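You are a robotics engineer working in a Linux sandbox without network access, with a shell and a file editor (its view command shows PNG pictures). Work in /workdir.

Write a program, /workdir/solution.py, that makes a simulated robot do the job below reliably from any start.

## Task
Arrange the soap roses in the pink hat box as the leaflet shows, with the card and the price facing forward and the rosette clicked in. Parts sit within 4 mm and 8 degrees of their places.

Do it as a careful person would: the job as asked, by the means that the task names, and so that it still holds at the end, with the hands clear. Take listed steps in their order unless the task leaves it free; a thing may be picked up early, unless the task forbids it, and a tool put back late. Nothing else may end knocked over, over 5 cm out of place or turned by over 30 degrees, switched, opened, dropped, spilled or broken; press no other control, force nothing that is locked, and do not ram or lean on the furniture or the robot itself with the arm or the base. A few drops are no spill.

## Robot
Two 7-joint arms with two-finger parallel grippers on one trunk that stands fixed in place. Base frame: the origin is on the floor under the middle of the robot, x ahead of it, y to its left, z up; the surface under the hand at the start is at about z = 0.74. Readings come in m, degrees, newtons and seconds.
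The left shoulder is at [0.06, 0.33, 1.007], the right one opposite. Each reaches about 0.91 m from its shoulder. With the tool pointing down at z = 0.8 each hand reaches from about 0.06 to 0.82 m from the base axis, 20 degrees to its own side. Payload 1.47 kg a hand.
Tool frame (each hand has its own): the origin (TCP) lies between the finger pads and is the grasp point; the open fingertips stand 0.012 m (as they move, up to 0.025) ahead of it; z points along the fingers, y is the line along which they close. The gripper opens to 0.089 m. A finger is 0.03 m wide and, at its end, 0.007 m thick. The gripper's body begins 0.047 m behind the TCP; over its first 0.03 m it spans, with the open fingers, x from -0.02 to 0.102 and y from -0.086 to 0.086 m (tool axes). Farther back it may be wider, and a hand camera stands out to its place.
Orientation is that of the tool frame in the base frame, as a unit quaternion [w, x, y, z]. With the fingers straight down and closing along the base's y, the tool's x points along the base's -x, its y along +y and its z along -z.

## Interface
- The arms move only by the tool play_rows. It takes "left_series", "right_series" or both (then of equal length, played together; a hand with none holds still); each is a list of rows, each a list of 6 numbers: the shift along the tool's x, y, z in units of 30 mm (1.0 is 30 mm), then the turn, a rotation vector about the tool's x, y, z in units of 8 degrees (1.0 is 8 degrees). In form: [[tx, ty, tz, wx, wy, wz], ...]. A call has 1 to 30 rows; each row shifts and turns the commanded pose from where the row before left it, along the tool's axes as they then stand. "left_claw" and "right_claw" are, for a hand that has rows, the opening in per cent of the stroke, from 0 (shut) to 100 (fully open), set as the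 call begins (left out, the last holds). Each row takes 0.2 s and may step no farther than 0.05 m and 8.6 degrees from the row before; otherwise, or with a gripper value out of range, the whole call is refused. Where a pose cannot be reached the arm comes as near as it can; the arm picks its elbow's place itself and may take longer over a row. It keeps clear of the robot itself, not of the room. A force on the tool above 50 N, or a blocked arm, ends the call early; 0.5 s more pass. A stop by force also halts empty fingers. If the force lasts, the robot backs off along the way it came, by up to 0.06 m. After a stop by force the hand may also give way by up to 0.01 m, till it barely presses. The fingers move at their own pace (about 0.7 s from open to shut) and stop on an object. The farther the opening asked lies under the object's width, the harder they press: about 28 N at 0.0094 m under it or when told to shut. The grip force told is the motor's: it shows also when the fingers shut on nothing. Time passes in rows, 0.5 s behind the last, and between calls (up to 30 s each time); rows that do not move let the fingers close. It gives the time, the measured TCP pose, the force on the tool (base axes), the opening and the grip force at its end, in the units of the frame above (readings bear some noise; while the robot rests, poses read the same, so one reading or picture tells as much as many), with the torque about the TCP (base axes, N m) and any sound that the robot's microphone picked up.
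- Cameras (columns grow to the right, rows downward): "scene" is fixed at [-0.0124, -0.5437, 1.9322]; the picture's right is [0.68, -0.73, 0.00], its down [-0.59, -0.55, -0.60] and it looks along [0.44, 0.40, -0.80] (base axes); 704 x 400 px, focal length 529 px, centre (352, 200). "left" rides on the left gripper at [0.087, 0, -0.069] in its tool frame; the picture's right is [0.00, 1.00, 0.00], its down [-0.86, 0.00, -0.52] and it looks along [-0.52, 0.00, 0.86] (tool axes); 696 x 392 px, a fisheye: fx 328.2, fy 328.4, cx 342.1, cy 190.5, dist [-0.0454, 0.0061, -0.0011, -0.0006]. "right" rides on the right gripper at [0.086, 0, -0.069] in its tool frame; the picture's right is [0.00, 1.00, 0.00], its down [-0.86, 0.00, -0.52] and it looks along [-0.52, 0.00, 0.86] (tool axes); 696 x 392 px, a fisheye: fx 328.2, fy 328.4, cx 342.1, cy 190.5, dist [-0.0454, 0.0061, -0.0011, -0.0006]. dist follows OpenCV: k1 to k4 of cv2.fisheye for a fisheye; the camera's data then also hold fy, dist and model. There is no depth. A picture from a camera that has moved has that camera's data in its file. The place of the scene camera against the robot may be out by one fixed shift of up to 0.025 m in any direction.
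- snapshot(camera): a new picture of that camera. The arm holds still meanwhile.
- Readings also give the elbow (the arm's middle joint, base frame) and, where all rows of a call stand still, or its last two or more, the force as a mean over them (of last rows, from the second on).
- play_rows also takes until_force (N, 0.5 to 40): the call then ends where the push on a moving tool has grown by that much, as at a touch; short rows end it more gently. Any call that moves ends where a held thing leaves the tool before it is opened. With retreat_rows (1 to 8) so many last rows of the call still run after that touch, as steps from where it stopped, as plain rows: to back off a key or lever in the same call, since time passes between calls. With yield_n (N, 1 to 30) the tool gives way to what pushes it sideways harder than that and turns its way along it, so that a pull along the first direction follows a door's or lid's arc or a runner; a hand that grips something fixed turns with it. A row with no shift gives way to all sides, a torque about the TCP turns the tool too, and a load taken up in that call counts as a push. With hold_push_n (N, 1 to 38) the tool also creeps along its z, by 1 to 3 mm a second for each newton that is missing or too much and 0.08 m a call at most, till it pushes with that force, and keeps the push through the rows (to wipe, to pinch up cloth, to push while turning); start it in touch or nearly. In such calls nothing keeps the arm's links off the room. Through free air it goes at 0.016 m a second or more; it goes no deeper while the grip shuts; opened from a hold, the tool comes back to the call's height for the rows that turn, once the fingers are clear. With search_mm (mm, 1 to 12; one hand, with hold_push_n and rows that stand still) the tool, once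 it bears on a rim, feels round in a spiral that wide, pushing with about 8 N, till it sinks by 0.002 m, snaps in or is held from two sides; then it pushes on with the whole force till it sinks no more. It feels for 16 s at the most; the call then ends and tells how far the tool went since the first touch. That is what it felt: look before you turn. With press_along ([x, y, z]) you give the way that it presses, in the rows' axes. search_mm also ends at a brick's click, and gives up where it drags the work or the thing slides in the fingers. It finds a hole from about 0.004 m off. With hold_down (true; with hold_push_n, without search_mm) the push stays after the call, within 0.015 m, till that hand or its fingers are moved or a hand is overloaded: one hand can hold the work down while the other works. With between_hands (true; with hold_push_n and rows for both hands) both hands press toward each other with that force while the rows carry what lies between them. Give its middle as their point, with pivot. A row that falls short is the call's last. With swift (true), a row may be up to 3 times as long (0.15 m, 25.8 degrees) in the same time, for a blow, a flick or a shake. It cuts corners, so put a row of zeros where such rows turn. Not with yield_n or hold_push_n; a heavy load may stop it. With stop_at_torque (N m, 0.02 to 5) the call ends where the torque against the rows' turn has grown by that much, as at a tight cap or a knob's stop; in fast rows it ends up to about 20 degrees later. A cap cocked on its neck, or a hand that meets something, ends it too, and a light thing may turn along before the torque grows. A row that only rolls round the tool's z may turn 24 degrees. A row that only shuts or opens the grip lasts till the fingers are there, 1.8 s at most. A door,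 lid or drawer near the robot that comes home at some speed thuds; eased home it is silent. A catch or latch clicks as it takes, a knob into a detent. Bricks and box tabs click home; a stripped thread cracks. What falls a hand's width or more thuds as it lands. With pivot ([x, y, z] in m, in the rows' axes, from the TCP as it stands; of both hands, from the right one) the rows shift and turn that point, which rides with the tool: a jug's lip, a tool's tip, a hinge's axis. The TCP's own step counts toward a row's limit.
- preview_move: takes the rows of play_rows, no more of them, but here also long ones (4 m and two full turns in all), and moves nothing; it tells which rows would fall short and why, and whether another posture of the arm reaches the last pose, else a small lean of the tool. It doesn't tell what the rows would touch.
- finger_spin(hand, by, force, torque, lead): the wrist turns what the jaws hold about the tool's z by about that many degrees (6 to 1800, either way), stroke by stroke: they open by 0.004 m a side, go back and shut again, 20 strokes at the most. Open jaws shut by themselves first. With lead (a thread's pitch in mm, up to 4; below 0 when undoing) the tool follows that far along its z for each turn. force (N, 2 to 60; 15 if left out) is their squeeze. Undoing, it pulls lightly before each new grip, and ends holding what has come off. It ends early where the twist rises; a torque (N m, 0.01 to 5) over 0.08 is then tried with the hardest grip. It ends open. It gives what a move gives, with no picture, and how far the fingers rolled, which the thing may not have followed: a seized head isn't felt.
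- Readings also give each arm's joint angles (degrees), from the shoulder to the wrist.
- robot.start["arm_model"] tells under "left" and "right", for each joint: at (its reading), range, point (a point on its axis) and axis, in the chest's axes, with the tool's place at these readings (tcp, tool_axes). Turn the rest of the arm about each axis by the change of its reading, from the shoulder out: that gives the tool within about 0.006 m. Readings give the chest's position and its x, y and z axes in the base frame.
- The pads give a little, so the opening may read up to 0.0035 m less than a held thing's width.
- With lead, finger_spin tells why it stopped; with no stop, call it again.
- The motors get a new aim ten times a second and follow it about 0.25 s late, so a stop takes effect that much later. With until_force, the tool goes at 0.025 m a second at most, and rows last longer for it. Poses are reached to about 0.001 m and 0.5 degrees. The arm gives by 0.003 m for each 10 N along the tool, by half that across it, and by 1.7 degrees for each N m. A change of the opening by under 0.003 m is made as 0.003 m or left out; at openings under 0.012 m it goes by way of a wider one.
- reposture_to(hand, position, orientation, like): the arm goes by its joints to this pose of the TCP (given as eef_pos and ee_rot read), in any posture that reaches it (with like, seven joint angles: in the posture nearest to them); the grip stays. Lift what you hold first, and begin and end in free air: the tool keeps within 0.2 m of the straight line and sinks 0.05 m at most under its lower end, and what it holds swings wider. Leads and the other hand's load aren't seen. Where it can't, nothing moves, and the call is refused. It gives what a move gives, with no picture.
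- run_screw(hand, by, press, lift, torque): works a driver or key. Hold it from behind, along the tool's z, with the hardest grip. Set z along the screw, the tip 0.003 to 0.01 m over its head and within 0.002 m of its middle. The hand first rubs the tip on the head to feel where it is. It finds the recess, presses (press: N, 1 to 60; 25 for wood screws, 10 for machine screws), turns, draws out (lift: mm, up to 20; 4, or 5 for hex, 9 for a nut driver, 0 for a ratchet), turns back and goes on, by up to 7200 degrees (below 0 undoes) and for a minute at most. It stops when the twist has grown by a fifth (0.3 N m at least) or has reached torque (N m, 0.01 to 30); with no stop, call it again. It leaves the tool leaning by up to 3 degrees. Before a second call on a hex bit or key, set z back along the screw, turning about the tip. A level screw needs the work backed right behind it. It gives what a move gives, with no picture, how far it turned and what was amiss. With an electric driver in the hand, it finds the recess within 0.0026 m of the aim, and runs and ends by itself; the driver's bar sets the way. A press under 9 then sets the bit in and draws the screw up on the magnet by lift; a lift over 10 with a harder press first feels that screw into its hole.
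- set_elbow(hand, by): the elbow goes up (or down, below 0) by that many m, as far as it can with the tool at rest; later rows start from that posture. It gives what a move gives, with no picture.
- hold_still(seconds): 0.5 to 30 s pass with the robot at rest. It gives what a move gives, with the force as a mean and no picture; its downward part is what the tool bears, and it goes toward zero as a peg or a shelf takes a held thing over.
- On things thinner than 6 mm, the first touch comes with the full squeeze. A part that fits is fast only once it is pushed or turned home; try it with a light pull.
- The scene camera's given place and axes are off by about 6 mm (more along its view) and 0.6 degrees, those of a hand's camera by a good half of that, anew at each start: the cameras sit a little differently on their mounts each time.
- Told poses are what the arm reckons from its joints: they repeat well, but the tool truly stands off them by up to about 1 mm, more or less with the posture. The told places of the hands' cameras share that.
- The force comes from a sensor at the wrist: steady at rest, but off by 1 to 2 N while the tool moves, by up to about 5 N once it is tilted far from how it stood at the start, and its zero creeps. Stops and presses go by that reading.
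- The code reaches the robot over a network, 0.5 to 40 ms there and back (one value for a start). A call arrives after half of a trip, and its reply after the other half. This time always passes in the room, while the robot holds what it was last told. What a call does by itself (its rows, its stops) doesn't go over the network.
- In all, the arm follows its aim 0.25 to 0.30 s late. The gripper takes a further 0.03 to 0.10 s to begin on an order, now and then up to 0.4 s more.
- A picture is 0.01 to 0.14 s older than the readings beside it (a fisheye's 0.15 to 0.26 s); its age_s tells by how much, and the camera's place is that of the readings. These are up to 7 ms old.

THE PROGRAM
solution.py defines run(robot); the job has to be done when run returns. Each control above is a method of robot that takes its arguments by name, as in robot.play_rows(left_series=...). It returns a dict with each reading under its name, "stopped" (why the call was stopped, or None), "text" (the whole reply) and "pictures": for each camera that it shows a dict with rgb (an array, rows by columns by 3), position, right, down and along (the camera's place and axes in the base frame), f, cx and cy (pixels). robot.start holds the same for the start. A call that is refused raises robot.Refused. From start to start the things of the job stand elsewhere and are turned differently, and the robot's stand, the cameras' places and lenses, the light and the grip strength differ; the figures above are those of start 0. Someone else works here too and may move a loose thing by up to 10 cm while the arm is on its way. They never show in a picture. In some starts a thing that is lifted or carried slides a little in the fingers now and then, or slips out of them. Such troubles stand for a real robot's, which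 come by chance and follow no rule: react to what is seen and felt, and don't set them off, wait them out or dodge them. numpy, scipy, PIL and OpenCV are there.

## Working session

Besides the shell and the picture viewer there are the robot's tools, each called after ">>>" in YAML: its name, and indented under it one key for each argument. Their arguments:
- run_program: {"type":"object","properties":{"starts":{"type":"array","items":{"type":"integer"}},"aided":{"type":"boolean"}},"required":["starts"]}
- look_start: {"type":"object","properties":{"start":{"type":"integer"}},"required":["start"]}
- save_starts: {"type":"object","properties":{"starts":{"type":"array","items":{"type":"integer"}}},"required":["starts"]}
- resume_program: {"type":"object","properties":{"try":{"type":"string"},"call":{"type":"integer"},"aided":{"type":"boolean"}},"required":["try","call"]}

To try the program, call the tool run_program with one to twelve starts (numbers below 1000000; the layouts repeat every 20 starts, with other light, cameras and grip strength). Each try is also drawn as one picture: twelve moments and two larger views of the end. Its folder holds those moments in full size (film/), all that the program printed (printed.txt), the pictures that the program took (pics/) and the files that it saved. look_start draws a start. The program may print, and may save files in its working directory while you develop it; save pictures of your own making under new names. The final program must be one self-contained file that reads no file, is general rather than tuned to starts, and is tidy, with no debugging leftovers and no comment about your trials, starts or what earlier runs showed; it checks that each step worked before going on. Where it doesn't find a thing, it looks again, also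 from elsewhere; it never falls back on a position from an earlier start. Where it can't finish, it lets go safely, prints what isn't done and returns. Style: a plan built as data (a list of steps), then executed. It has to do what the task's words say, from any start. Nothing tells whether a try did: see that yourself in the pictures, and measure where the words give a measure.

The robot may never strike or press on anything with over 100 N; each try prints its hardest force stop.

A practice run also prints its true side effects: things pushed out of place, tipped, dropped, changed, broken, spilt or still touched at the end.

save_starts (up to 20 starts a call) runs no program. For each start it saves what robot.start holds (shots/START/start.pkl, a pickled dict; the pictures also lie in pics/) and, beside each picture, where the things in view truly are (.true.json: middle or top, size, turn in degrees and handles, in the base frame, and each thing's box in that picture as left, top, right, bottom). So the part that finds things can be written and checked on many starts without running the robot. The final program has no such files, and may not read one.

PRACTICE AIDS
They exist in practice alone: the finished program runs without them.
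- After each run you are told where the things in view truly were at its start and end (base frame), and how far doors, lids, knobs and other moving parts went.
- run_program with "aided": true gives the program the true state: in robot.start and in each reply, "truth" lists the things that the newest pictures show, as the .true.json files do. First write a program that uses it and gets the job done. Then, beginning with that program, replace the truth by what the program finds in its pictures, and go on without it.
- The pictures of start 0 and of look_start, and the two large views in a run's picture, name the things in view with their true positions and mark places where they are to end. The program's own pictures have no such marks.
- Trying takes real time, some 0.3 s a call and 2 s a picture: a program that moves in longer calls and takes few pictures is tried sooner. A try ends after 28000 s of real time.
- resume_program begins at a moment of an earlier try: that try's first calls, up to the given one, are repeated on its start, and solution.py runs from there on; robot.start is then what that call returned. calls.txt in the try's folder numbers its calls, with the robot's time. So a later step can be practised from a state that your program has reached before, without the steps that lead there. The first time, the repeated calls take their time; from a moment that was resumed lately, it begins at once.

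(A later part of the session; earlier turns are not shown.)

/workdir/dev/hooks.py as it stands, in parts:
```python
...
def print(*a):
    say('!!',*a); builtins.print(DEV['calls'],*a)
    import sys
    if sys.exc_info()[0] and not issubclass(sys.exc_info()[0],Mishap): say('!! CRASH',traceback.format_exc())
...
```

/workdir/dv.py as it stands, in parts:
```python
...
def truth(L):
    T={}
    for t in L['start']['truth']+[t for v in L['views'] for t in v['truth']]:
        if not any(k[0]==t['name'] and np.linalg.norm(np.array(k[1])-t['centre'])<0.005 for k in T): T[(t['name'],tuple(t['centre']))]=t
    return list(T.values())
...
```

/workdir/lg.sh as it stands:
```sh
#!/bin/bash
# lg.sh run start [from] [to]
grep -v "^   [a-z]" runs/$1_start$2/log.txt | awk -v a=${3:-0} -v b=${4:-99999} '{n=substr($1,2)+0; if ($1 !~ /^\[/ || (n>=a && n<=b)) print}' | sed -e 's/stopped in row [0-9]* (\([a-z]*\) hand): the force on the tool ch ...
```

```bash
cd /workdir && sed -n 250,280p src/70_job.py; ./lg.sh 038 120 0 900 | grep -v '^ *fit' | cut -c1-200 | tail -120; ls runs/038_start120 | head -30
```

```text
        held = bool(thing.held)
        tools = (thing.pose @ grip.rolls[:, None] @ grip.holds).reshape(-1, 4, 4)
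        costs = np.tile(grip.costs, len(grip.rolls)) + (0 if held else (angle(tools[:, :3, 2], -Z) / 35) ** 2)
        paths = np.stack([tools @ frame(-0.055 * Z), tools @ frame(-0.025 * Z), tools, shifted(tools, (0 if held else 0.05) * Z)], 1)
        spheres = gripper_balls(grip.opened)
        needs = [(spheres, 0.008), (spheres, 0.0005), (spheres, 0.0005), (spheres, -0.01)]
        return arm.choose(paths, costs, needs, ignore=[] if held else [arm.other])

    def plan_put(self, arm, place, hold):
        """The best way down to the place for a thing with this hold: hover, let go."""
        seating = place.seating
        tools = self.seat_of(place) @ spins(seating.turns) @ hold
        paths = np.stack([shifted(tools, seating.hover * Z), shifted(tools, max(seating.drop, 0) * Z)], 1)
        spheres = gripper_balls(LAST_GRIPS[place.kind].loose)
        return arm.choose(paths, np.zeros(len(tools)), [(spheres, 0.012), (spheres, -0.001)], ignore=[arm.other])

    def last_grip(self, arm, place):
        """The grip by which this arm can put a thing in the place; each hold bears the cost of that."""
        grip = LAST_GRIPS[place.kind]
        puts = [self.plan_put(arm, place, hold) for hold in grip.holds]
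        return replace(grip, costs=grip.costs + [put.cost if put else np.inf for put in puts])

    def plan_transfer(self, place, things):
        """Which thing goes to the place, by which hands and with which grips."""
        lasts, plans = {arm: self.last_grip(arm, place) for arm in self.arms}, []
        for thing in things:
            troubles = self.troubles_with(thing)
            for arm in self.arms:
                ways = [(lasts[arm], 4 * troubles + (0 if thing.upright else 5))]
                if not thing.upright:
                    ways += [(grip, 4 * troubles + 1 + lasts[arm.other].costs.min()) for grip in FIRST_GRIPS.get(thing.kind, [])]
[371 506s 696r] box (12, 8) [0. 0. 0.1] -0.01
[371 506s 696r] TRACK True [ 0.6173 -0.0163 0.81 ] -173.4
[389 533s 727r] box (5, 5) [-0.1 0.7 -0.2] -0.60
[389 533s 727r] box (7, 3) [-0.2 0.5 -0.3] -0.01
[389 533s 727r] box (3, 3) [0. 0.2 0.9] -0.30
[389 533s 727r] fit fit_0389_13.jpg stem at [0.6512 0.0536 0.9355] moved [19.8 7.5 -7.6] [-14.5 41.8 0.4] match [[0.81, 0.72]] true-est cream soap rose [ 1.8 -0.6 -1.5]
[390 536s 730r] slide left 4 to [0.6421 0.061 0.9018] short 32.4 ang 19.0
[391 543s 741r] slide left 6.0 to [0.6421 0.061 0.8898] short 37.8 ang 10.6
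[392 545s 747r] stop: play_rows the force on the tool changed by as much None [-0.3, 0.3, -0.1] [-0.1, 0.3, 0.0]
[392 545s 747r] slide left 5.0 to [0.6421 0.061 0.8828] short 38.7 ang 10.4
[393 547s 751r] stop: play_rows the force on the tool changed by as much None [-0.2, 0.4, 0.4] [-0.1, 0.2, 0.2]
[393 547s 751r] slide left 7 to [0.6099 0.0754 0.86 ] short 38.2 ang 0.1
[393 547s 751r] feel True f [-0.2 0.4 0.4] h 25.5
[395 548s 753r] slide left None to [0.6097 0.0757 0.9583] short 51.4 ang 0.2
[397 549s 755r] box (2, 4) [0.6 0.7 0.2] -0.05
[397 549s 755r] fit fit_0397_14.jpg cream at [0.6324 0.0623 0.8267] moved [0.7 0.3 0.3] [-0. 0. 0.] match [[0.06]] true-est cream soap rose [-35.4 6.7 16.3]
[397 549s 755r] shows cream rose 1 False [0.6331 0.0621 0.8269]
[406 560s 763r] box (10, 8) [-0.8 0.6 -0.3] -0.73
[406 560s 763r] fit fit_0406_15.jpg cream at [0.6337 0.0624 0.8256] moved [-0.4 -0. 1.1] [-0. -0. 0.] match [[0.02, 0.04]] true-est cream soap rose [-36.7 6.6 17.4]
[406 560s 763r] shows cream rose 2 False [0.6333 0.0625 0.8266]
[412 564s 768r] box (6, 8) [-0. -0. 0.1] 0.03
[412 564s 768r] box (6, 8) [0.1 0. 0.3] 0.03
[412 564s 768r] box (0, 14) [0. 0. 0.3] 0.00
[412 564s 768r] box (6, 8) [-0. -0. 0.1] 0.03
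[412 564s 768r] TRACK False [ 0.6165 -0.0157 0.8097] -174.1
[412 564s 768r] fit fit_0412_16.jpg cream at [0.6334 0.0625 0.8256] moved [-0.2 0.1 1.1] [ 0. -0. 0.] match [[0.03, 0.03]] true-est cream soap rose [-36.4 6.5 17.4]
[412 564s 768r] shows cream rose 2 False [0.6333 0.0625 0.8266]
[412 564s 768r] !! cream rose in outer hole 8: the cream rose is not in its place
[451 602s 804r] box (21, 11) [ 0. -0. 0.1] -0.01
[451 602s 804r] TRACK True [ 0.6167 -0.0159 0.8081] -173.7
[451 602s 819r] STOCK 
[482 654s 921r] STOCK 
[482 654s 921r] wall 0.6400000000000001
[482 654s 921r] edge 0.18750000000000003
[482 654s 923r] PLAN rose pink [-0.0647 -0.047 ] (([ 0.3182, -0.1885, 0.7588]), 'lying', 'left', 'stem', 0.016, (2.6))
[492 696s 951r] fit fit_0492_17.jpg pink at [ 0.3195 -0.187 0.7591] moved [0.4 2. 0.3] [ 1. -0.6 -0. ] match [[0.76, 0.78], [0.92, 0.94]] true-est pink soap rose [ 1.5 -1. -0.1]
[495 702s 955r] claw left 0.0 0.0047
[502 711s 965r] fit fit_0502_18.jpg pink at [0.4486 0.0785 0.9399] moved [-0.8 -1.4 -1.1] [-0.6 0.9 0.1] match [[0.9]] true-est pink soap rose [ 1.4 -1.5 1.1]
[508 724s 974r] claw right 0.033 0.0394
[513 731s 981r] REFUSED reposture_to it found no way there; nothing moved {'hand': 'right', 'position': [0.675, 0.038, 0.972], 'orientation': [-0.016, 0.949, 0.31, 0.054], 'like': [30.744, 55.199, 0.0
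[529 754s 1006r] box (5, 0) [1. 0. 2.] 0.06
[529 754s 1006r] box (6, 3) [-0.1 0.5 0.1] -0.18
[529 754s 1007r] box (7, 2) [-1.1 0.3 -0.2] -0.24
[529 754s 1007r] fit fit_0529_19.jpg stem at [0.6734 0.0361 0.9267] moved [ 2.1 0.8 -1.2] [-0.9 0.2 -0.1] match [[0.72, 0.81]] true-est pink soap rose [1.6 0.9 0.3]
[531 761s 1013r] slide right 6.0 to [0.6764 0.0391 0.8903] short 0.8 ang 0.3
[532 763s 1015r] slide right 5.0 to [0.6764 0.0391 0.8833] short 1.1 ang 0.3
[532 763s 1015r] feel True f [-0.3 0.8 0. ] h 9.0
[536 766s 1018r] box (3, 4) [-0. 0. -0.1] 0.09
[536 766s 1018r] fit fit_0536_20.jpg pink at [0.6764 0.0382 0.8273] moved [ 0.4 0.2 -0.3] [-0. 0. 0.] match [[0.89]] true-est pink soap rose [ 1.6 -0.2 -0.3]
[536 766s 1023r] PLAN rose pink [-0.0647 0.047 ] (([0.7733, 0.3123, 0.7739]), 'lying', 'left', 'stem', 0.016, (3.0))
[546 781s 1034r] fit fit_0546_21.jpg pink at [0.774 0.3122 0.7743] moved [-0. -0.3 0.8] [ 1.9 3. -0. ] match [[0.93, 0.9], [0.87, 0.85]] true-est pink soap rose [ 3. -1.2 1.7]
[549 786s 1038r] claw left 0.0 0.0047
[551 790s 1042r] stop: reposture_to the held thing left the tool; the comman thud, thud [0.4, 0.1, -0.1] [-0.4, 0.5, -0.3]
[551 790s 1042r] !! pink rose in outer hole 5: the pink rose slipped out of the fingers
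[589 824s 1076r] box (20, 11) [ 0. -0. 0.] 0.01
[589 824s 1076r] TRACK True [ 0.6168 -0.0158 0.808 ] -173.7
[589 824s 1101r] STOCK 
[626 889s 1210r] STOCK 
[626 889s 1210r] wall 0.6400000000000001
[626 889s 1210r] edge 0.18700000000000003
[626 889s 1213r] PLAN rose cream [-0.0247 0.076 ] (([ 0.389 , -0.0249, 0.7569]), 'lying', 'left', 'stem', 0.016, (2.9))
[636 933s 1245r] fit fit_0636_22.jpg cream at [ 0.3896 -0.0235 0.7563] moved [-0.5 -1.6 0.4] [-1.9 4.2 0. ] match [[0.87, 0.91], [0.7, 0.6]] true-est cream soap rose [ 2.4 -0.5 -0.3]
[639 938s 1249r] claw left 0.0 0.0047
[646 948s 1260r] fit fit_0646_23.jpg cream at [0.4496 0.0812 0.9396] moved [ 0.4 -0.5 1.2] [-0.1 -0.1 -0.1] match [[0.84]] true-est cream soap rose [ 0.4 -0.2 -1.6]
[650 956s 1268r] claw right 0.033 0.0402
[671 989s 1303r] box (4, 4) [ 0.7 -0.6 2.3] 0.13
[680 1001s 1315r] box (12, 10) [0. 0. 0.1] -0.01
[680 1001s 1315r] TRACK True [ 0.6175 -0.0158 0.8101] -173.9
[700 1033s 1348r] box (4, 3) [-0.4 -0.6 -0.2] 0.44
[700 1033s 1348r] box (3, 2) [ 0.7 -0.3 -0.2] -0.00
[700 1033s 1348r] box (5, 4) [0.2 0.3 0.3] -0.29
[700 1033s 1348r] fit fit_0700_24.jpg stem at [ 0.6483 -0.0911 0.9277] moved [-1.9 -1. -0. ] [ 0.3 -0.6 0. ] match [[0.73, 0.77]] true-est cream soap rose [ 1.7 0.1 -0.7]
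[702 1040s 1354r] slide right 6.0 to [ 0.6527 -0.0916 0.8923] short 0.7 ang 0.2
[703 1042s 1356r] slide right 5.0 to [ 0.6527 -0.0916 0.8853] short 1.0 ang 0.2
[703 1042s 1356r] feel True f [-0.7 1.4 -0.3] h 10.0
[707 1045s 1359r] box (4, 3) [ 0.1 -0. -0.2] -0.04
[707 1045s 1359r] fit fit_0707_25.jpg cream at [ 0.6499 -0.0871 0.827 ] moved [ 0.2 2.2 -0.3] [-0. -0. -0.] match [[0.94]] true-est cream soap rose [2.1 2.1 0. ]
[707 1045s 1364r] PLAN rose pink [ 0.0247 -0.076 ] (([ 0.4539, -0.3951, 0.7608]), 'lying', 'right', 'stem', 0.016, (2.2))
[716 1059s 1374r] fit fit_0716_26.jpg pink at [ 0.4535 -0.3969 0.7601] moved [-0.7 0.5 -1.8] [1.8 2.3 0. ] match [[0.92, 0.84], [0.89, 0.85]] true-est pink soap rose [ 2.5 1.9 -1.1]
[719 1064s 1378r] claw right 0.0 0.0043
[726 1075s 1391r] fit fit_0726_27.jpg pink at [ 0.3903 -0.0812 0.9391] moved [-0.2 0.4 1.6] [ 0.3 0.2 -0.1] match [[0.9]] true-est pink soap rose [ 1.7 -0.8 -0.1]
[730 1083s 1398r] claw left 0.033 0.0394
[755 1116s 1434r] box (4, 2) [-0.8 0.8 0.4] -0.60
[755 1116s 1434r] box (3, 5) [0.4 0.1 0.2] 0.60
[755 1116s 1434r] box (2, 0) [ 1.4 -0. -0. ] 0.27
[755 1116s 1434r] fit fit_0755_28.jpg stem at [0.5834 0.055 0.9284] moved [ 1.4 -0.5 -1.7] [-0.2 -0.2 -0. ] match [[0.73, 0.69]] true-est pink soap rose [ 1.6 -1. -2.4]
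[757 1123s 1441r] slide left 6.0 to [0.5821 0.053 0.8894] short 1.2 ang 0.5
[758 1125s 1444r] slide left 5.0 to [0.5821 0.053 0.8824] short 1.4 ang 0.6
[758 1125s 1444r] feel True f [ 0.6 0.3 -0.3] h 10.6
[762 1128s 1447r] box (4, 2) [ 0. -0. -0.1] 0.09
[762 1128s 1447r] fit fit_0762_29.jpg pink at [0.5837 0.0579 0.8274] moved [ 0.3 0.6 -0.6] [0. 0. 0.] match [[0.94]] true-est pink soap rose [ 1.3 -0.9 -0.4]
[762 1128s 1453r] PLAN rose pink [0.0247 0.076 ] (([0.7834, 0.3723, 0.76 ]), 'lying', 'left', 'stem', 0.016, (2.2))
[770 1141s 1463r] fit fit_0770_30.jpg pink at [0.7824 0.3733 0.7584] moved [-1.6 -0.2 1.4] [-0.1 -1.5 0. ] match [[0.71, 0.77], [0.92, 0.95]] true-est pink soap rose [ 1.6 -0.3 0.6]
[773 1146s 1467r] claw left 0.0 0.0043
[774 1147s 1468r] slide left None to [0.7671 0.3879 0.8234] short 2.1 ang 0.2
[780 1156s 1478r] fit fit_0780_31.jpg pink at [0.4486 0.0797 0.9394] moved [-0.5 -1.7 -0.7] [-0.7 0.8 -0.1] match [[0.91]] true-est pink soap rose [ 1.4 -0.7 1.6]
[784 1164s 1485r] claw right 0.033 0.0402
[806 1197s 1517r] box (3, 3) [-0.1 -0.2 0.4] 0.84
[815 1209s 1530r] box (9, 10) [ 0. 0.1 -0. ] -0.04
[815 1209s 1530r] box (10, 10) [-2.9 -4.2 0.3] -2.91
[815 1209s 1530r] box (10, 10) [ 1.1 -0.2 0.2] 0.08
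[815 1209s 1530r] TRACK False [ 0.6165 -0.0157 0.8099] -174.1
[821 1216s 1538r] box (10, 10) [ 0. -0. -0.] -0.01
[821 1216s 1538r] box (10, 10) [-3. -4. 0.3] -2.94
[821 1216s 1539r] box (10, 10) [1. 0. 0.2] 0.06
[821 1216s 1539r] TRACK False [ 0.6165 -0.0157 0.8099] -174.1
[821 1216s 1539r] !! pink rose in outer hole 3: the box is not in sight
[827 1222s 1546r] box (10, 10) [ 0. 0. -0.] -0.01
[827 1222s 1546r] box (10, 10) [-2.9 -3.9 0.3] -2.94
[827 1222s 1546r] box (10, 10) [1.1 0.1 0.2] 0.05
[827 1222s 1546r] TRACK False [ 0.6165 -0.0157 0.8099] -174.1
[833 1228s 1553r] box (10, 10) [0. 0. 0.] -0.01
[833 1228s 1553r] box (10, 10) [-3. -4. 0.3] -2.95
[833 1228s 1553r] box (10, 10) [1. 0. 0.2] 0.05
[833 1228s 1553r] TRACK False [ 0.6165 -0.0157 0.8099] -174.1
[833 1228s 1553r] !! pink rose in outer hole 1: the box is not in sight
[833 1228s 1553r] SETDOWN right pink rose
[881 1284s 1606r] box (14, 11) [0. 0. 0.2] -0.00
[881 1284s 1606r] TRACK True [ 0.6167 -0.0157 0.8081] -173.7
[881 1284s 1631r] STOCK 
calls.txt
film
film.png
fit_0138_1.jpg
fit_0138_1.pkl
fit_0153_2.jpg
fit_0153_2.pkl
fit_0172_3.jpg
fit_0172_3.pkl
fit_0196_4.jpg
fit_0196_4.pkl
fit_0209_5.jpg
fit_0209_5.pkl
fit_0215_6.jpg
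fit_0215_6.pkl
fit_0233_7.jpg
fit_0233_7.pkl
fit_0248_8.jpg
fit_0248_8.pkl
fit_0269_9.jpg
fit_0269_9.pkl
fit_0281_10.jpg
fit_0281_10.pkl
fit_0291_11.jpg
fit_0291_11.pkl
fit_0335_12.jpg
fit_0335_12.pkl
fit_0389_13.jpg
fit_0389_13.pkl
fit_0397_14.jpg
```

```bash
cd /workdir && cat dev/hooks.py | head -150; cat lg.sh pv.py
```

```text
# ================= dev hooks
import time, pickle, traceback, builtins, json
_tl=open('truth.txt','w')
np.set_printoptions(precision=4,suppress=True,linewidth=220)
DEV=dict(n=0,calls=0,t=0,t0=time.time(),truth=[],rt=0.0,job=None,pics=[],first=0)
_log=open('log.txt','w')
def say(*a):
    builtins.print('[%d %.0fs %.0fr]'%(DEV['calls'],DEV['t'],time.time()-DEV['t0']),*a,file=_log,flush=True)
def print(*a):
    say('!!',*a); builtins.print(DEV['calls'],*a)
    import sys
    if sys.exc_info()[0] and not issubclass(sys.exc_info()[0],Mishap): say('!! CRASH',traceback.format_exc())
class Spy:
    def __init__(s,r): s.r=r; s.start=r.start; s.Refused=r.Refused
    def __getattr__(s,k):
        def f(**a):
            t0=time.time()
            try: r=getattr(s.r,k)(**a)
            except s.Refused as e: say('REFUSED',k,str(e)[:100],{q:np.round(v,3).tolist() if q!='hand' else v for q,v in a.items() if 'series' not in q},DEV.get(a.get('hand'))); raise
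            finally: DEV['calls']+=1; DEV['rt']+=time.time()-t0
            DEV['t']=r.get('t',DEV['t'])
            for h in ('left','right'): DEV[h]=r.get(h+'_joint angles',DEV.get(h))
            if r.get('truth'): DEV['truth']=r['truth']; _tl.write(json.dumps([DEV['calls'],DEV['t'],r['truth']],default=list)+'\n'); _tl.flush()
            DEV['box']=next((t for t in r.get('truth') or [] if t['name']=='pink hat box'),DEV.get('box'))
            for q in r:
                if 'leant' in q: say('!! LEANT',q)
            if r.get('stopped') or r.get('heard'): say('  stop:',k,str(r.get('stopped')).split(': ')[-1][:40],r.get('heard'),r.get('left_wrist_force'),r.get('right_wrist_force'))
            return r
        return f
def _wrap(cls,name,after=None,before=None):
    f=getattr(cls,name)
    def g(s,*a,**k):
        if before: before(s,*a,**k)
        r=f(s,*a,**k)
        if after: after(s,r,*a,**k)
        return r
    setattr(cls,name,g)
def _overlay(S,pose):
    out=[]
    for p in S.patches:
        im=np.ascontiguousarray(p.picture.read(p.picture.rgb,p.points)[:,:,::-1]); g=np.clip(p.gain[0]*127+128,0,255).astype(np.uint8); two=[]
        for im in (np.clip(im*1.3,0,255).astype(np.uint8),cv2.cvtColor(g,cv2.COLOR_GRAY2BGR)):
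            for coat,col in list(zip(S.coats,((255,255,0),(0,255,255),(255,0,0))))[::-1]:
                for b in coat.bodies: cv2.polylines(im,[cv2.convexHull(np.round(p.project(pose[None],b)[0]*16).astype(np.int32))],True,col,1,cv2.LINE_AA,4)
            two.append(im)
        out.append(np.vstack(two))
    return np.hstack(out)
def _err(p):
    if not DEV['truth']: return ''
    t=min(DEV['truth'],key=lambda t:norm(np.array(t['centre'])-p)); return 'true-est %s %s'%(t['name'],((np.array(t['centre'])-p)*1000).round(1))
_wrap(Scene,'learn_heights',lambda s,r,*a: say('  wall',s.wall))
def _fit(s,r,pose,slack,about=None,rounds=22):
    if rounds<21: return
    d=inverse(pose)@r; DEV['n']+=1; name='fit_%04d_%d.jpg'%(DEV['calls'],DEV['n'])
    say('  fit',name,s.coats[-1].colour,'at',r[:3,3],'moved',(d[:3,3]*1000).round(1),np.degrees(Rotation.from_matrix(d[:3,:3]).as_rotvec()).round(1),'match',s.match(r).T.round(2).tolist(),_err(r[:3,3]))
    cv2.imwrite(name,_overlay(s,r))
    if DEV.get('keep'): pickle.dump(dict(pics=[_pic(p.picture) for p in s.patches],pose=r,start=pose,about=about,slack=slack,colours=[c.colour for c in s.coats]),open(name[:-4]+'.pkl','wb'))
def _pic(p):
    q=object.__new__(Picture); d={k:v for k,v in p.__dict__.items() if k in ('opening','told','focal','centre','lens','size')}
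    return dict(d,png=cv2.imencode('.png',p.rgb)[1],offset=p.camera.offset,shift=p.camera.shift,wood=p.camera.wood)
_wrap(Sight,'fit',_fit)
def _slide(s,r,target,guard=None,pace=1):
    if r>0.002 or pace<.01: say('  slide',s.name,guard,'to',target[:3,3],'short %.1f'%(r*1000),'ang %.1f'%apart(s.pose,target))
_wrap(Arm,'slide',_slide)
_wrap(Arm,'claw',lambda s,r,w: abs(s.width-w)>.0006 and say('  claw',s.name,w,s.width))
def _swing(s,r,goal,pose=None):
    e=s.kinematics.forward(np.array([s.q,goal]))[2][:,3]
    if not r or norm(e[0]-e[1])>.12 or abs(s.q[6]-goal[6])>.7: say('  swing off',s.name,r,np.degrees(s.q-goal).round(),'elbow',(e[0]-e[1]).round(2),'q',np.degrees(s.q).round())
_wrap(Arm,'swing',_swing)
_wrap(Job,'plan_transfer',lambda s,r,place,things: say('PLAN',place.kind,place.colour,place.pose[:2,3],r and (r.thing.at,'up' if r.thing.upright else 'lying',r.arm.name,r.grip.part,r.grip.opened,round(r.cost,1))))
_wrap(Job,'measure_box',lambda s,r,*a,**k: say('  box',r[1:],((r[0][:3,3]-s.box.at)*1000).round(1),'%.2f'%wrap(azimuth(r[0][:3,0])-azimuth(s.box.pose[:3,0]))))
_wrap(Job,'take_stock',lambda s,r,*a,**k: say('STOCK',*['\n   %s %s %.2f %s'%(t.name,t.at.round(3),t.score,'^'*bool(t.upright)) for t in s.scene.things if not t.place]))
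_wrap(Job,'track_box',lambda s,r,*a,**k: say('  TRACK',r,s.box.at,'%.1f'%azimuth(s.box.pose[:3,0])))
_wrap(Job,'shows',lambda s,r,t,p: (not r or t.kind!='rose') and say('  shows',t.name,len(p),r,t.at))
_wrap(Job,'set_down',None,lambda s,arm: say('SETDOWN',arm.name,arm.load.name))
_wrap(Job,'feel_in',lambda s,r,arm,place,tool: say('  feel',r,'f',arm.force,'h %.1f'%((arm.pose[2,3]-tool[2,3])*1000)))
_wrap(Job,'drag',lambda s,r,arm,sheet,way,swing: say('  dragged to',sheet.at,'az %.0f'%azimuth(sheet.pose[:3,2]),'f',arm.force),
      lambda s,arm,sheet,way,swing: say('DRAG',sheet.name,sheet.at,'az %.0f tilt %.0f'%(azimuth(sheet.pose[:3,2]),angle(sheet.pose[:3,0],Z)),'level %.3f'%way[0,2],'swing %.0f'%swing,'via',way[::4,:2].round(2).tolist(),_err(sheet.at)))
_wrap(Job,'shove',None,lambda s,t: say('SHOVE',t.name,t.at))
_wrap(Scene,'learn_heights',lambda s,r,*a: say('  edge',s.edge))
def _drops(rule):
    """rule(thing, grip part, random) -> number of moves after which it is dropped, or None"""
    st=dict(left=None,rng=None)
    def armed(s,r,arm,thing,grip):
        st['rng']=st['rng'] or np.random.default_rng(int(abs(arm.robot.start['left_eef_pos'][0])*1e4)+DEV.get('seed',0)+int(arm.robot.start['pictures']['left']['f']*100))
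        st['left']=rule(thing,grip.part,st['rng']); st['arm']=arm
    def moved(s,r,*a,**k):
        if st['left'] is not None and s is st['arm'] and s.load and not s.other.load:
            st['left']-=1
            if st['left']<=0:
                st['left']=None; say('DROP',s.load.name,s.load.at); w=s.asked
                s.robot.play_rows(**{s.name+'_series':[[0]*6],s.name+'_claw':100*s.grip.loose/STROKE+15})
                s.note(s.robot.play_rows(**{s.name+'_series':[[0]*6],s.name+'_claw':100*w/STROKE}))
    _wrap(Job,'close_on',armed); _wrap(Arm,'play',moved); _wrap(Arm,'reposture',moved)
def _fumbles(rule):
    """rule(thing, grip part, random) -> None or the shift after the lift at which it is dropped"""
    st=dict(rng=None)
    def lifted(s,r,arm,thing,grip,move):
        st['rng']=st['rng'] or np.random.default_rng(DEV.get('seed',0)+int(arm.robot.start['pictures']['left']['f']*100))
        by=rule(s,thing,grip.part,st['rng'])
        if by is None: return
        arm.slide(shifted(arm.aim,by)); say('DROP',thing.name,thing.at); w=arm.asked
        arm.robot.play_rows(**{arm.name+'_series':[[0]*6],arm.name+'_claw':100*grip.loose/STROKE+15})
        arm.note(arm.robot.play_rows(**{arm.name+'_series':[[0]*6],arm.name+'_claw':100*w/STROKE}))
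    _wrap(Job,'pick_up',lifted)
def _audit(s):
    if s.holder or not s.box or DEV.get('audited'): return
    DEV['audited']=1
    try:
        arm=s.nearest_arm(s.box.at); arm.other.park(); f,l=s.box.pose[:3,0],s.box.pose[:3,1]
        P=[arm.view(s.box.at+.06*Z+.04*f,[-.8*f+.3*l-Z],distance=.24),arm.view(s.box.at+.06*Z+.03*f,[-Z],distance=.26)]
        cv2.imwrite('audit.jpg',np.vstack([p.rgb[:,130:570,::-1] for p in P]))
        say('AUDIT box az %.0f'%azimuth(f))
    except Mishap as e: say('audit',e)
PLAN.insert(-1,Step(8.5,'audit',_audit))
_cal=calibrate
def calibrate(*a):
    r=_cal(*a); say('CAL',r,a[0].offset[:3,3]*1000); return r
_run=run
def run(robot):
    try: _run(Spy(robot))
    except Exception: print(traceback.format_exc())
    import resource; print('end: sim %.0f s, real %.0f s, of it robot %.0f s, %d MB'%(DEV['t'],time.time()-DEV['t0'],DEV['rt'],resource.getrusage(resource.RUSAGE_SELF).ru_maxrss//1024))
#!/bin/bash
# lg.sh run start [from] [to]
grep -v "^   [a-z]" runs/$1_start$2/log.txt | awk -v a=${3:-0} -v b=${4:-99999} '{n=substr($1,2)+0; if ($1 !~ /^\[/ || (n>=a && n<=b)) print}' | sed -e 's/stopped in row [0-9]* (\([a-z]*\) hand): the force on the tool changed.*got/touch/' -e 's/np.float64//g; s/array//g; s/  */ /g' | cut -c1-250
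import sys,glob,os,cv2,numpy as np,re
# pv.py run start call... : the pictures taken just before these calls
run,start=sys.argv[1:3]; d=f'runs/{run}_start{start}'
F=sorted([f for f in glob.glob(d+'/pics/*.png') if 'scene' not in f and not os.path.basename(f).startswith('000')],key=lambda f:int(os.path.basename(f).split('_')[0]))
C=[int(l.split()[0].strip('.:')) for l in open(d+'/calls.txt') if 'snapshot' in l]
out=[]
for a in sys.argv[3:]:
    n=int(a); k=max(i for i,c in enumerate(C) if c<=n)
    for j in (k-1,k):
        im=cv2.imread(F[j])[:330,110:590].copy(); cv2.putText(im,f'{C[j]} {os.path.basename(F[j])}',(5,20),0,.6,(0,255,0),2); out.append(cv2.resize(im,None,fx=.83,fy=.83))
while len(out)%4: out.append(out[-1]*0)
cv2.imwrite('v/a.png',np.vstack([np.hstack(out[k:k+4]) for k in range(0,len(out),4)])); print(len(F),len(C))
```

```bash
cd /workdir && ./lg.sh 038 120 140 392 | cut -c1-220 | tail -75; python pv.py 038 120 371 389 406 815
```

```text
[141 189s 279r] claw right 0.0 0.0066
[153 206s 302r] fit fit_0153_2.jpg satin at [ 0.4499 -0.0811 0.9377] moved [ 0.8 -0.1 2. ] [-0.7 1.4 0. ] match [[0.05, 0.81], [0.87, 0.9]] true-est green foam riser [172.1 118.1 -98.7]
[153 206s 302r] !! rosette in its socket: the rosette is not where it was expected
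[161 216s 315r] box (32, 0) [-0. -0. -0.2] 0.00
[161 216s 315r] TRACK True [0.6202 0.0367 0.8103] -171.4
[172 231s 334r] fit fit_0172_3.jpg satin at [ 0.4502 -0.0802 0.9371] moved [ 2.2 -0.2 2.1] [-0.2 -3.1 -0.4] match [[0.11, 0.84], [0.9, 0.9]] true-est green foam riser [171.8 117.2 -98.1]
[175 237s 340r] claw left 0.024 0.0324
[196 266s 376r] box (3, 0) [-0.7 -0.3 -0.3] 0.08
[196 266s 376r] box (4, 0) [0.2 0.1 0.4] 0.43
[196 266s 376r] box (2, 0) [ 1.1 1.8 -0.1] -0.42
[196 266s 376r] fit fit_0196_4.jpg satin at [0.5083 0.0608 0.8965] moved [ 1.9 1.2 -4. ] [ 0.1 -10.2 -0.9] match [[0.93, 0.61], [0.89, 0.82]] true-est green foam riser [113.7 -23.8 -57.5]
[198 273s 383r] slide left 6.0 to [0.4903 0.0567 0.8503] short 0.7 ang 0.3
[199 275s 386r] slide left 5.0 to [0.4903 0.0567 0.8453] short 1.0 ang 0.3
[199 275s 386r] feel True f [ 0.4 -0.3 1. ] h 1.4
[200 276s 388r] claw left 0.045899999999999996 0.0499
[209 285s 397r] box (21, -1) [ 0.3 -0.4 -0.4] -0.18
[209 285s 397r] fit fit_0209_5.jpg satin at [0.5111 0.0594 0.8249] moved [-0.8 -0.5 -3.3] [-2.4 -4.7 -0.8] match [[0.8, 0.68], [0.94, 0.95]] true-est green foam riser [110.9 -22.4 14.1]
[209 285s 397r] shows rosette 2 True [0.5111 0.0594 0.8249]
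[215 291s 404r] box (22, -1) [-0. 0. 0.1] -0.01
[215 291s 404r] fit fit_0215_6.jpg satin at [0.5111 0.0594 0.8249] moved [-0.8 -0.5 -3.3] [-1.8 -4.4 -0.1] match [[0.81, 0.68], [0.94, 0.94]] true-est green foam riser [110.9 -22.4 14.1]
[215 291s 404r] shows rosette 2 True [0.5111 0.0594 0.8249]
[220 296s 409r] box (9, 0) [-0.2 0.4 -0. ] -0.00
[223 301s 413r] claw left 0.0 0.0101
[225 304s 419r] stop: play_rows the force on the tool changed by as much snap [0.9, -0.9, 1.4] [-0.1, 0.0, 0.2]
[225 304s 419r] slide left 8 to [0.5132 0.0607 0.8391] short 8.7 ang 0.2
[233 312s 428r] box (20, 0) [-1.4 -0.8 -0.3] 0.71
[233 312s 428r] fit fit_0233_7.jpg satin at [0.5094 0.0581 0.823 ] moved [-1.1 -0.2 -1.6] [-1.6 -5.1 1.8] match [[0.78, 0.66], [0.94, 0.96]] true-est green foam riser [110.6 -22.1 16. ]
[233 312s 428r] shows rosette 2 True [0.5094 0.0581 0.823 ]
[233 312s 429r] PLAN price [0.1 0.0467] (([ 0.5675, -0.28 , 0.805 ]), 'up', 'right', 'plate', 0.016, (0.6))
[248 330s 444r] fit fit_0248_8.jpg white at [ 0.5695 -0.2771 0.8048] moved [-2. 2.9 0.2] [ 0.5 -3.4 0.6] match [[0.95, 0.86, 0.86]] true-est pink soap rose [-113.5 -117.9 -45.8]
[251 335s 448r] claw right 0.0 0.0016
[269 361s 485r] box (12, 0) [-0.5 0.7 0.8] 0.58
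[269 361s 485r] box (8, 0) [ 0.9 -1. 0.2] -0.51
[269 361s 485r] box (11, 0) [ 0.5 -0.7 -0.3] -0.25
[269 361s 486r] fit fit_0269_9.jpg white at [ 0.5263 -0.0287 0.9212] moved [ 1.2 0.1 -1.4] [-0.9 0.3 0.1] match [[0.93, 0.9], [0.81, 0.74], [0.92, 0.91]] true-est green foam riser [ 93.7 64.7 -82.2]
[271 369s 495r] slide right 4.0 to [ 0.5282 -0.0265 0.8826] short 0.5 ang 0.3
[272 372s 501r] stop: play_rows the force on the tool changed by as much None [0.4, -0.5, -0.4] [0.2, -0.4, 1.3]
[272 372s 501r] slide right 5.0 to [ 0.5282 -0.0265 0.8706] short 4.0 ang 0.3
[272 372s 501r] feel True f [ 0.2 -0.4 1.3] h 2.0
[281 381s 510r] box (20, 0) [ 0.2 -0.2 -0.4] -0.03
[281 381s 510r] fit fit_0281_10.jpg white at [ 0.5262 -0.0271 0.8499] moved [ 1.1 -0.1 0.8] [ 0.2 0.2 -0.5] match [[0.97, 0.96]] true-est green foam riser [ 93.8 63.1 -10.9]
[281 381s 510r] shows price 2 True [ 0.5273 -0.0269 0.8508]
[281 381s 511r] PLAN rose cream [-0.08 0. ] (([0.626, 0.2 , 0.789]), 'up', 'left', 'head', 0.056, (0.8))
[291 395s 521r] fit fit_0291_11.jpg cream at [0.6257 0.201 0.7897] moved [-0.3 -1. -0.7] [-0. -0. 0.] match [[0.86, 1.0]] true-est cream soap rose [ 2.3 2. -0.7]
[294 400s 526r] claw left 0.033 0.0394
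[309 419s 574r] box (0, 4) [0. 0. 0.2] 0.00
[318 430s 597r] box (32, 0) [ 0.1 0.2 -0.2] -0.03
[318 430s 597r] TRACK True [ 0.6185 -0.0144 0.8099] -174.0
[322 439s 612r] stop: reposture_to None thud, thud [0.1, -0.2, -0.5] [0.1, 0.2, 0.2]
[335 455s 634r] box (5, 0) [-0.1 -0.8 0.2] 0.17
[335 455s 635r] box (7, 0) [-0.6 -1.2 0.1] 0.43
[335 455s 635r] box (0, 1) [ 0. 0. -0.1] 0.00
[335 455s 635r] fit fit_0335_12.jpg stem at [ 0.71 -0.0033 0.9308] moved [12.1 -3.9 -3.6] [ 7. 25. -2.5] match [[0.92, 0.01]] true-est cream soap rose [ 8. -13.7 2.2]
[335 455s 635r] !! cream rose in outer hole 6: the cream rose is not where it was expected
[344 469s 651r] box (12, 8) [0. 0. 0.] -0.01
[344 469s 651r] TRACK True [ 0.6172 -0.0165 0.8099] -173.4
[362 496s 682r] box (5, 5) [ 0.1 0.8 -0.1] -0.62
[371 506s 696r] box (12, 8) [0. 0. 0.1] -0.01
[371 506s 696r] TRACK True [ 0.6173 -0.0163 0.81 ] -173.4
[389 533s 727r] box (5, 5) [-0.1 0.7 -0.2] -0.60
[389 533s 727r] box (7, 3) [-0.2 0.5 -0.3] -0.01
[389 533s 727r] box (3, 3) [0. 0.2 0.9] -0.30
[389 533s 727r] fit fit_0389_13.jpg stem at [0.6512 0.0536 0.9355] moved [19.8 7.5 -7.6] [-14.5 41.8 0.4] match [[0.81, 0.72]] true-est cream soap rose [ 1.8 -0.6 -1.5]
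[390 536s 730r] slide left 4 to [0.6421 0.061 0.9018] short 32.4 ang 19.0
[391 543s 741r] slide left 6.0 to [0.6421 0.061 0.8898] short 37.8 ang 10.6
[392 545s 747r] stop: play_rows the force on the tool changed by as much None [-0.3, 0.3, -0.1] [-0.1, 0.3, 0.0]
[392 545s 747r] slide left 5.0 to [0.6421 0.061 0.8828] short 38.7 ang 10.4
619 619
```

View /workdir/v/a.png

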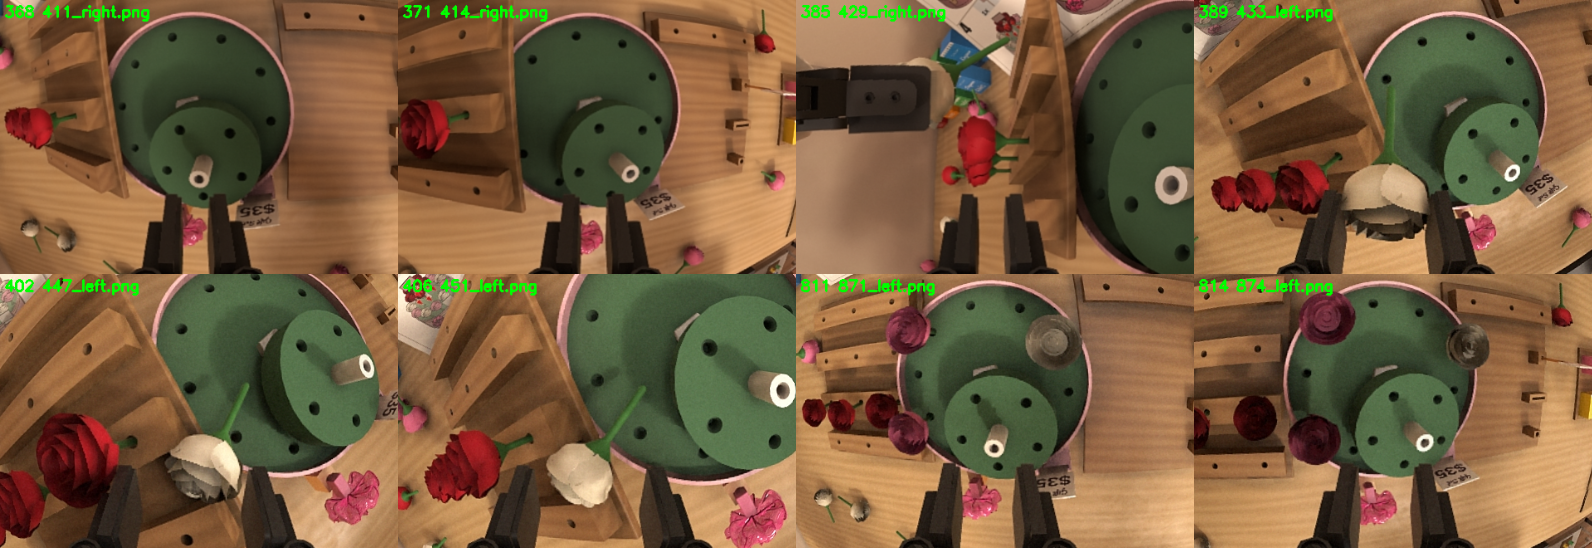

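```bash
cd /workdir && sed -n 293,326p runs/038_start120/calls.txt | cut -c1-330; python - <<'E'
import json
for l in open('runs/038_start120/truth.txt'):
    c,t,T=json.loads(l)
    if 280<=c<=345:
        print(c,t,[(x['name'][:10],[round(v,3) for v in x['centre']]) for x in T if x['name'] in('pink hat box','green foam riser') or ('cream' in x['name'] and x['centre'][2]>.8)])
E
```

```text
293 398.6 s play_rows
294 400.3 s play_rows
295 401.4 s play_rows
296 403.4 s reposture_to
297 405.2 s reposture_to
298 407.1 s reposture_to
299 408.1 s hold_still
300 408.1 s snapshot
301 409.2 s reposture_to
302 411.0 s reposture_to
303 412.6 s reposture_to
304 413.7 s hold_still
305 413.7 s snapshot
306 415.9 s reposture_to
307 417.8 s reposture_to
308 418.9 s hold_still
309 418.9 s snapshot
310 420.6 s reposture_to
311 422.2 s reposture_to
312 424.0 s reposture_to
313 426.0 s reposture_to
314 427.0 s hold_still
315 427.0 s snapshot
316 429.5 s reposture_to
317 430.5 s hold_still
318 430.6 s snapshot
319 432.6 s reposture_to
320 434.4 s reposture_to
321 437.0 s reposture_to
322 438.6 s reposture_to
323 440.5 s reposture_to
324 442.3 s reposture_to
325 443.3 s hold_still
326 443.3 s snapshot
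280 381.4 [('pink hat b', [0.614, 0.035, 0.781]), ('green foam', [0.62, 0.036, 0.839])]
281 381.4 [('pink hat b', [0.614, 0.035, 0.781]), ('green foam', [0.62, 0.036, 0.839])]
282 384.8 [('pink hat b', [0.614, 0.035, 0.781]), ('green foam', [0.62, 0.036, 0.839])]
283 386.6 [('pink hat b', [0.614, 0.035, 0.781]), ('green foam', [0.62, 0.036, 0.839])]
284 388.3 [('pink hat b', [0.614, 0.035, 0.781]), ('green foam', [0.62, 0.036, 0.839])]
285 390.4 [('pink hat b', [0.614, 0.035, 0.781]), ('green foam', [0.62, 0.036, 0.839])]
286 391.4 [('pink hat b', [0.614, 0.035, 0.781]), ('green foam', [0.62, 0.036, 0.839])]
287 391.4 [('pink hat b', [0.614, 0.035, 0.781]), ('green foam', [0.62, 0.036, 0.839])]
288 392.8 [('pink hat b', [0.614, 0.035, 0.781]), ('green foam', [0.62, 0.036, 0.839])]
289 393.9 [('pink hat b', [0.614, 0.035, 0.781]), ('green foam', [0.62, 0.036, 0.839])]
290 394.9 [('pink hat b', [0.614, 0.035, 0.781]), ('green foam', [0.62, 0.036, 0.839])]
291 394.9 [('pink hat b', [0.614, 0.035, 0.781]), ('green foam', [0.62, 0.036, 0.839])]
292 395.9 [('pink hat b', [0.614, 0.035, 0.781]), ('green foam', [0.62, 0.036, 0.839])]
293 398.6 [('pink hat b', [0.614, 0.035, 0.781]), ('green foam', [0.62, 0.036, 0.839])]
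294 400.3 [('pink hat b', [0.614, 0.035, 0.781]), ('green foam', [0.62, 0.036, 0.839])]
295 401.4 [('pink hat b', [0.614, 0.035, 0.781]), ('green foam', [0.62, 0.036, 0.839]), ('cream soap', [0.631, 0.2, 0.839])]
296 403.4 [('pink hat b', [0.614, -0.015, 0.781]), ('green foam', [0.621, -0.014, 0.839]), ('cream soap', [0.706, 0.044, 0.926])]
297 405.2 [('pink hat b', [0.614, -0.015, 0.781]), ('green foam', [0.621, -0.014, 0.839]), ('cream soap', [0.706, 0.045, 0.926])]
298 407.1 [('pink hat b', [0.614, -0.015, 0.781]), ('green foam', [0.621, -0.014, 0.839]), ('cream soap', [0.706, 0.045, 0.926])]
299 408.1 [('pink hat b', [0.614, -0.015, 0.781]), ('green foam', [0.621, -0.014, 0.839]), ('cream soap', [0.706, 0.044, 0.926])]
300 408.1 [('pink hat b', [0.614, -0.015, 0.781]), ('green foam', [0.621, -0.014, 0.839]), ('cream soap', [0.706, 0.044, 0.926])]
301 409.2 [('pink hat b', [0.614, -0.015, 0.781]), ('green foam', [0.621, -0.014, 0.839]), ('cream soap', [0.706, 0.044, 0.926])]
302 411.0 [('pink hat b', [0.614, -0.015, 0.781]), ('green foam', [0.621, -0.014, 0.839]), ('cream soap', [0.706, 0.044, 0.926])]
303 412.6 [('pink hat b', [0.614, -0.015, 0.781]), ('green foam', [0.621, -0.014, 0.839]), ('cream soap', [0.706, 0.044, 0.926])]
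304 413.7 [('pink hat b', [0.614, -0.015, 0.781]), ('green foam', [0.621, -0.014, 0.839]), ('cream soap', [0.706, 0.044, 0.926])]
305 413.7 [('pink hat b', [0.614, -0.015, 0.781]), ('green foam', [0.621, -0.014, 0.839]), ('cream soap', [0.706, 0.044, 0.926])]
306 415.9 [('pink hat b', [0.614, -0.015, 0.781]), ('green foam', [0.621, -0.014, 0.839]), ('cream soap', [0.706, 0.044, 0.926])]
307 417.8 [('pink hat b', [0.614, -0.015, 0.781]), ('green foam', [0.621, -0.014, 0.839]), ('cream soap', [0.706, 0.044, 0.926])]
308 418.9 [('pink hat b', [0.614, -0.015, 0.781]), ('green foam', [0.621, -0.014, 0.839]), ('cream soap', [0.706, 0.044, 0.926])]
309 418.9 [('pink hat b', [0.614, -0.015, 0.781]), ('green foam', [0.621, -0.014, 0.839]), ('cream soap', [0.706, 0.044, 0.926])]
310 420.6 [('pink hat b', [0.614, -0.015, 0.781]), ('green foam', [0.621, -0.014, 0.839]), ('cream soap', [0.596, 0.306, 1.052])]
311 422.2 [('pink hat b', [0.614, -0.015, 0.781]), ('green foam', [0.621, -0.014, 0.839]), ('cream soap', [0.319, 0.439, 1.035])]
312 424.0 [('pink hat b', [0.614, -0.015, 0.781]), ('green foam', [0.621, -0.014, 0.839]), ('cream soap', [0.319, 0.439, 1.035])]
313 426.0 [('pink hat b', [0.614, -0.015, 0.781]), ('green foam', [0.621, -0.014, 0.839]), ('cream soap', [0.319, 0.439, 1.035])]
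314 427.0 [('pink hat b', [0.614, -0.015, 0.781]), ('green foam', [0.621, -0.014, 0.839]), ('cream soap', [0.319, 0.439, 1.035])]
315 427.0 [('pink hat b', [0.614, -0.015, 0.781]), ('green foam', [0.621, -0.014, 0.839]), ('cream soap', [0.319, 0.439, 1.035])]
316 429.5 [('pink hat b', [0.614, -0.015, 0.781]), ('green foam', [0.621, -0.014, 0.839]), ('cream soap', [0.319, 0.439, 1.035])]
317 430.5 [('pink hat b', [0.614, -0.015, 0.781]), ('green foam', [0.621, -0.014, 0.839]), ('cream soap', [0.319, 0.439, 1.035])]
318 430.5 [('pink hat b', [0.614, -0.015, 0.781]), ('green foam', [0.621, -0.014, 0.839]), ('cream soap', [0.319, 0.439, 1.035])]
319 432.6 [('pink hat b', [0.614, -0.015, 0.781]), ('green foam', [0.621, -0.014, 0.839]), ('cream soap', [0.319, 0.439, 1.035])]
320 434.4 [('pink hat b', [0.614, -0.015, 0.781]), ('green foam', [0.621, -0.014, 0.839]), ('cream soap', [0.319, 0.439, 1.035])]
321 437.0 [('pink hat b', [0.614, -0.015, 0.781]), ('green foam', [0.621, -0.014, 0.839]), ('cream soap', [0.622, 0.287, 1.075])]
322 438.6 [('pink hat b', [0.612, -0.017, 0.781]), ('green foam', [0.578, -0.03, 0.845]), ('cream soap', [0.718, -0.017, 0.934])]
323 440.5 [('pink hat b', [0.612, -0.017, 0.781]), ('green foam', [0.577, -0.029, 0.845]), ('cream soap', [0.718, -0.016, 0.934])]
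324 442.3 [('pink hat b', [0.612, -0.017, 0.781]), ('green foam', [0.577, -0.029, 0.845]), ('cream soap', [0.718, -0.016, 0.933])]
325 443.3 [('pink hat b', [0.612, -0.017, 0.781]), ('green foam', [0.577, -0.029, 0.845]), ('cream soap', [0.718, -0.016, 0.933])]
326 443.3 [('pink hat b', [0.612, -0.017, 0.781]), ('green foam', [0.577, -0.029, 0.845]), ('cream soap', [0.718, -0.016, 0.933])]
327 444.4 [('pink hat b', [0.612, -0.017, 0.781]), ('green foam', [0.577, -0.029, 0.845]), ('cream soap', [0.718, -0.016, 0.932])]
328 446.2 [('pink hat b', [0.612, -0.017, 0.781]), ('green foam', [0.577, -0.029, 0.845]), ('cream soap', [0.718, -0.016, 0.934])]
329 447.8 [('pink hat b', [0.612, -0.017, 0.781]), ('green foam', [0.577, -0.029, 0.845]), ('cream soap', [0.718, -0.016, 0.933])]
330 448.8 [('pink hat b', [0.612, -0.017, 0.781]), ('green foam', [0.577, -0.029, 0.845]), ('cream soap', [0.718, -0.016, 0.933])]
331 448.8 [('pink hat b', [0.612, -0.017, 0.781]), ('green foam', [0.577, -0.029, 0.845]), ('cream soap', [0.718, -0.016, 0.933])]
332 451.2 [('pink hat b', [0.612, -0.017, 0.781]), ('green foam', [0.577, -0.029, 0.845]), ('cream soap', [0.718, -0.017, 0.933])]
333 453.8 [('pink hat b', [0.612, -0.017, 0.781]), ('green foam', [0.577, -0.029, 0.845]), ('cream soap', [0.718, -0.017, 0.933])]
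334 454.8 [('pink hat b', [0.612, -0.017, 0.781]), ('green foam', [0.577, -0.029, 0.845]), ('cream soap', [0.718, -0.017, 0.933])]
335 454.8 [('pink hat b', [0.612, -0.017, 0.781]), ('green foam', [0.577, -0.029, 0.845]), ('cream soap', [0.718, -0.017, 0.933])]
336 457.6 [('pink hat b', [0.612, -0.017, 0.781]), ('green foam', [0.577, -0.029, 0.845]), ('cream soap', [0.622, 0.285, 1.069])]
337 460.2 [('pink hat b', [0.612, -0.017, 0.781]), ('green foam', [0.577, -0.029, 0.845]), ('cream soap', [0.32, 0.438, 1.034])]
338 462.4 [('pink hat b', [0.612, -0.017, 0.781]), ('green foam', [0.577, -0.029, 0.845]), ('cream soap', [0.32, 0.438, 1.035])]
339 464.4 [('pink hat b', [0.612, -0.017, 0.781]), ('green foam', [0.577, -0.029, 0.845]), ('cream soap', [0.32, 0.438, 1.035])]
340 465.4 [('pink hat b', [0.612, -0.017, 0.781]), ('green foam', [0.577, -0.029, 0.845]), ('cream soap', [0.32, 0.438, 1.035])]
341 465.4 [('pink hat b', [0.612, -0.017, 0.781]), ('green foam', [0.577, -0.029, 0.845]), ('cream soap', [0.32, 0.438, 1.035])]
342 467.9 [('pink hat b', [0.612, -0.017, 0.781]), ('green foam', [0.577, -0.029, 0.845]), ('cream soap', [0.32, 0.438, 1.035])]
343 468.9 [('pink hat b', [0.612, -0.017, 0.781]), ('green foam', [0.577, -0.029, 0.845]), ('cream soap', [0.32, 0.438, 1.035])]
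344 468.9 [('pink hat b', [0.612, -0.017, 0.781]), ('green foam', [0.577, -0.029, 0.845]), ('cream soap', [0.32, 0.438, 1.035])]
345 471.5 [('pink hat b', [0.612, -0.017, 0.781]), ('green foam', [0.577, -0.029, 0.845]), ('cream soap', [0.32, 0.438, 1.035])]
```

```bash
cd /workdir && python pv.py 038 120 309 318 330 335
```

```text
619 619
```

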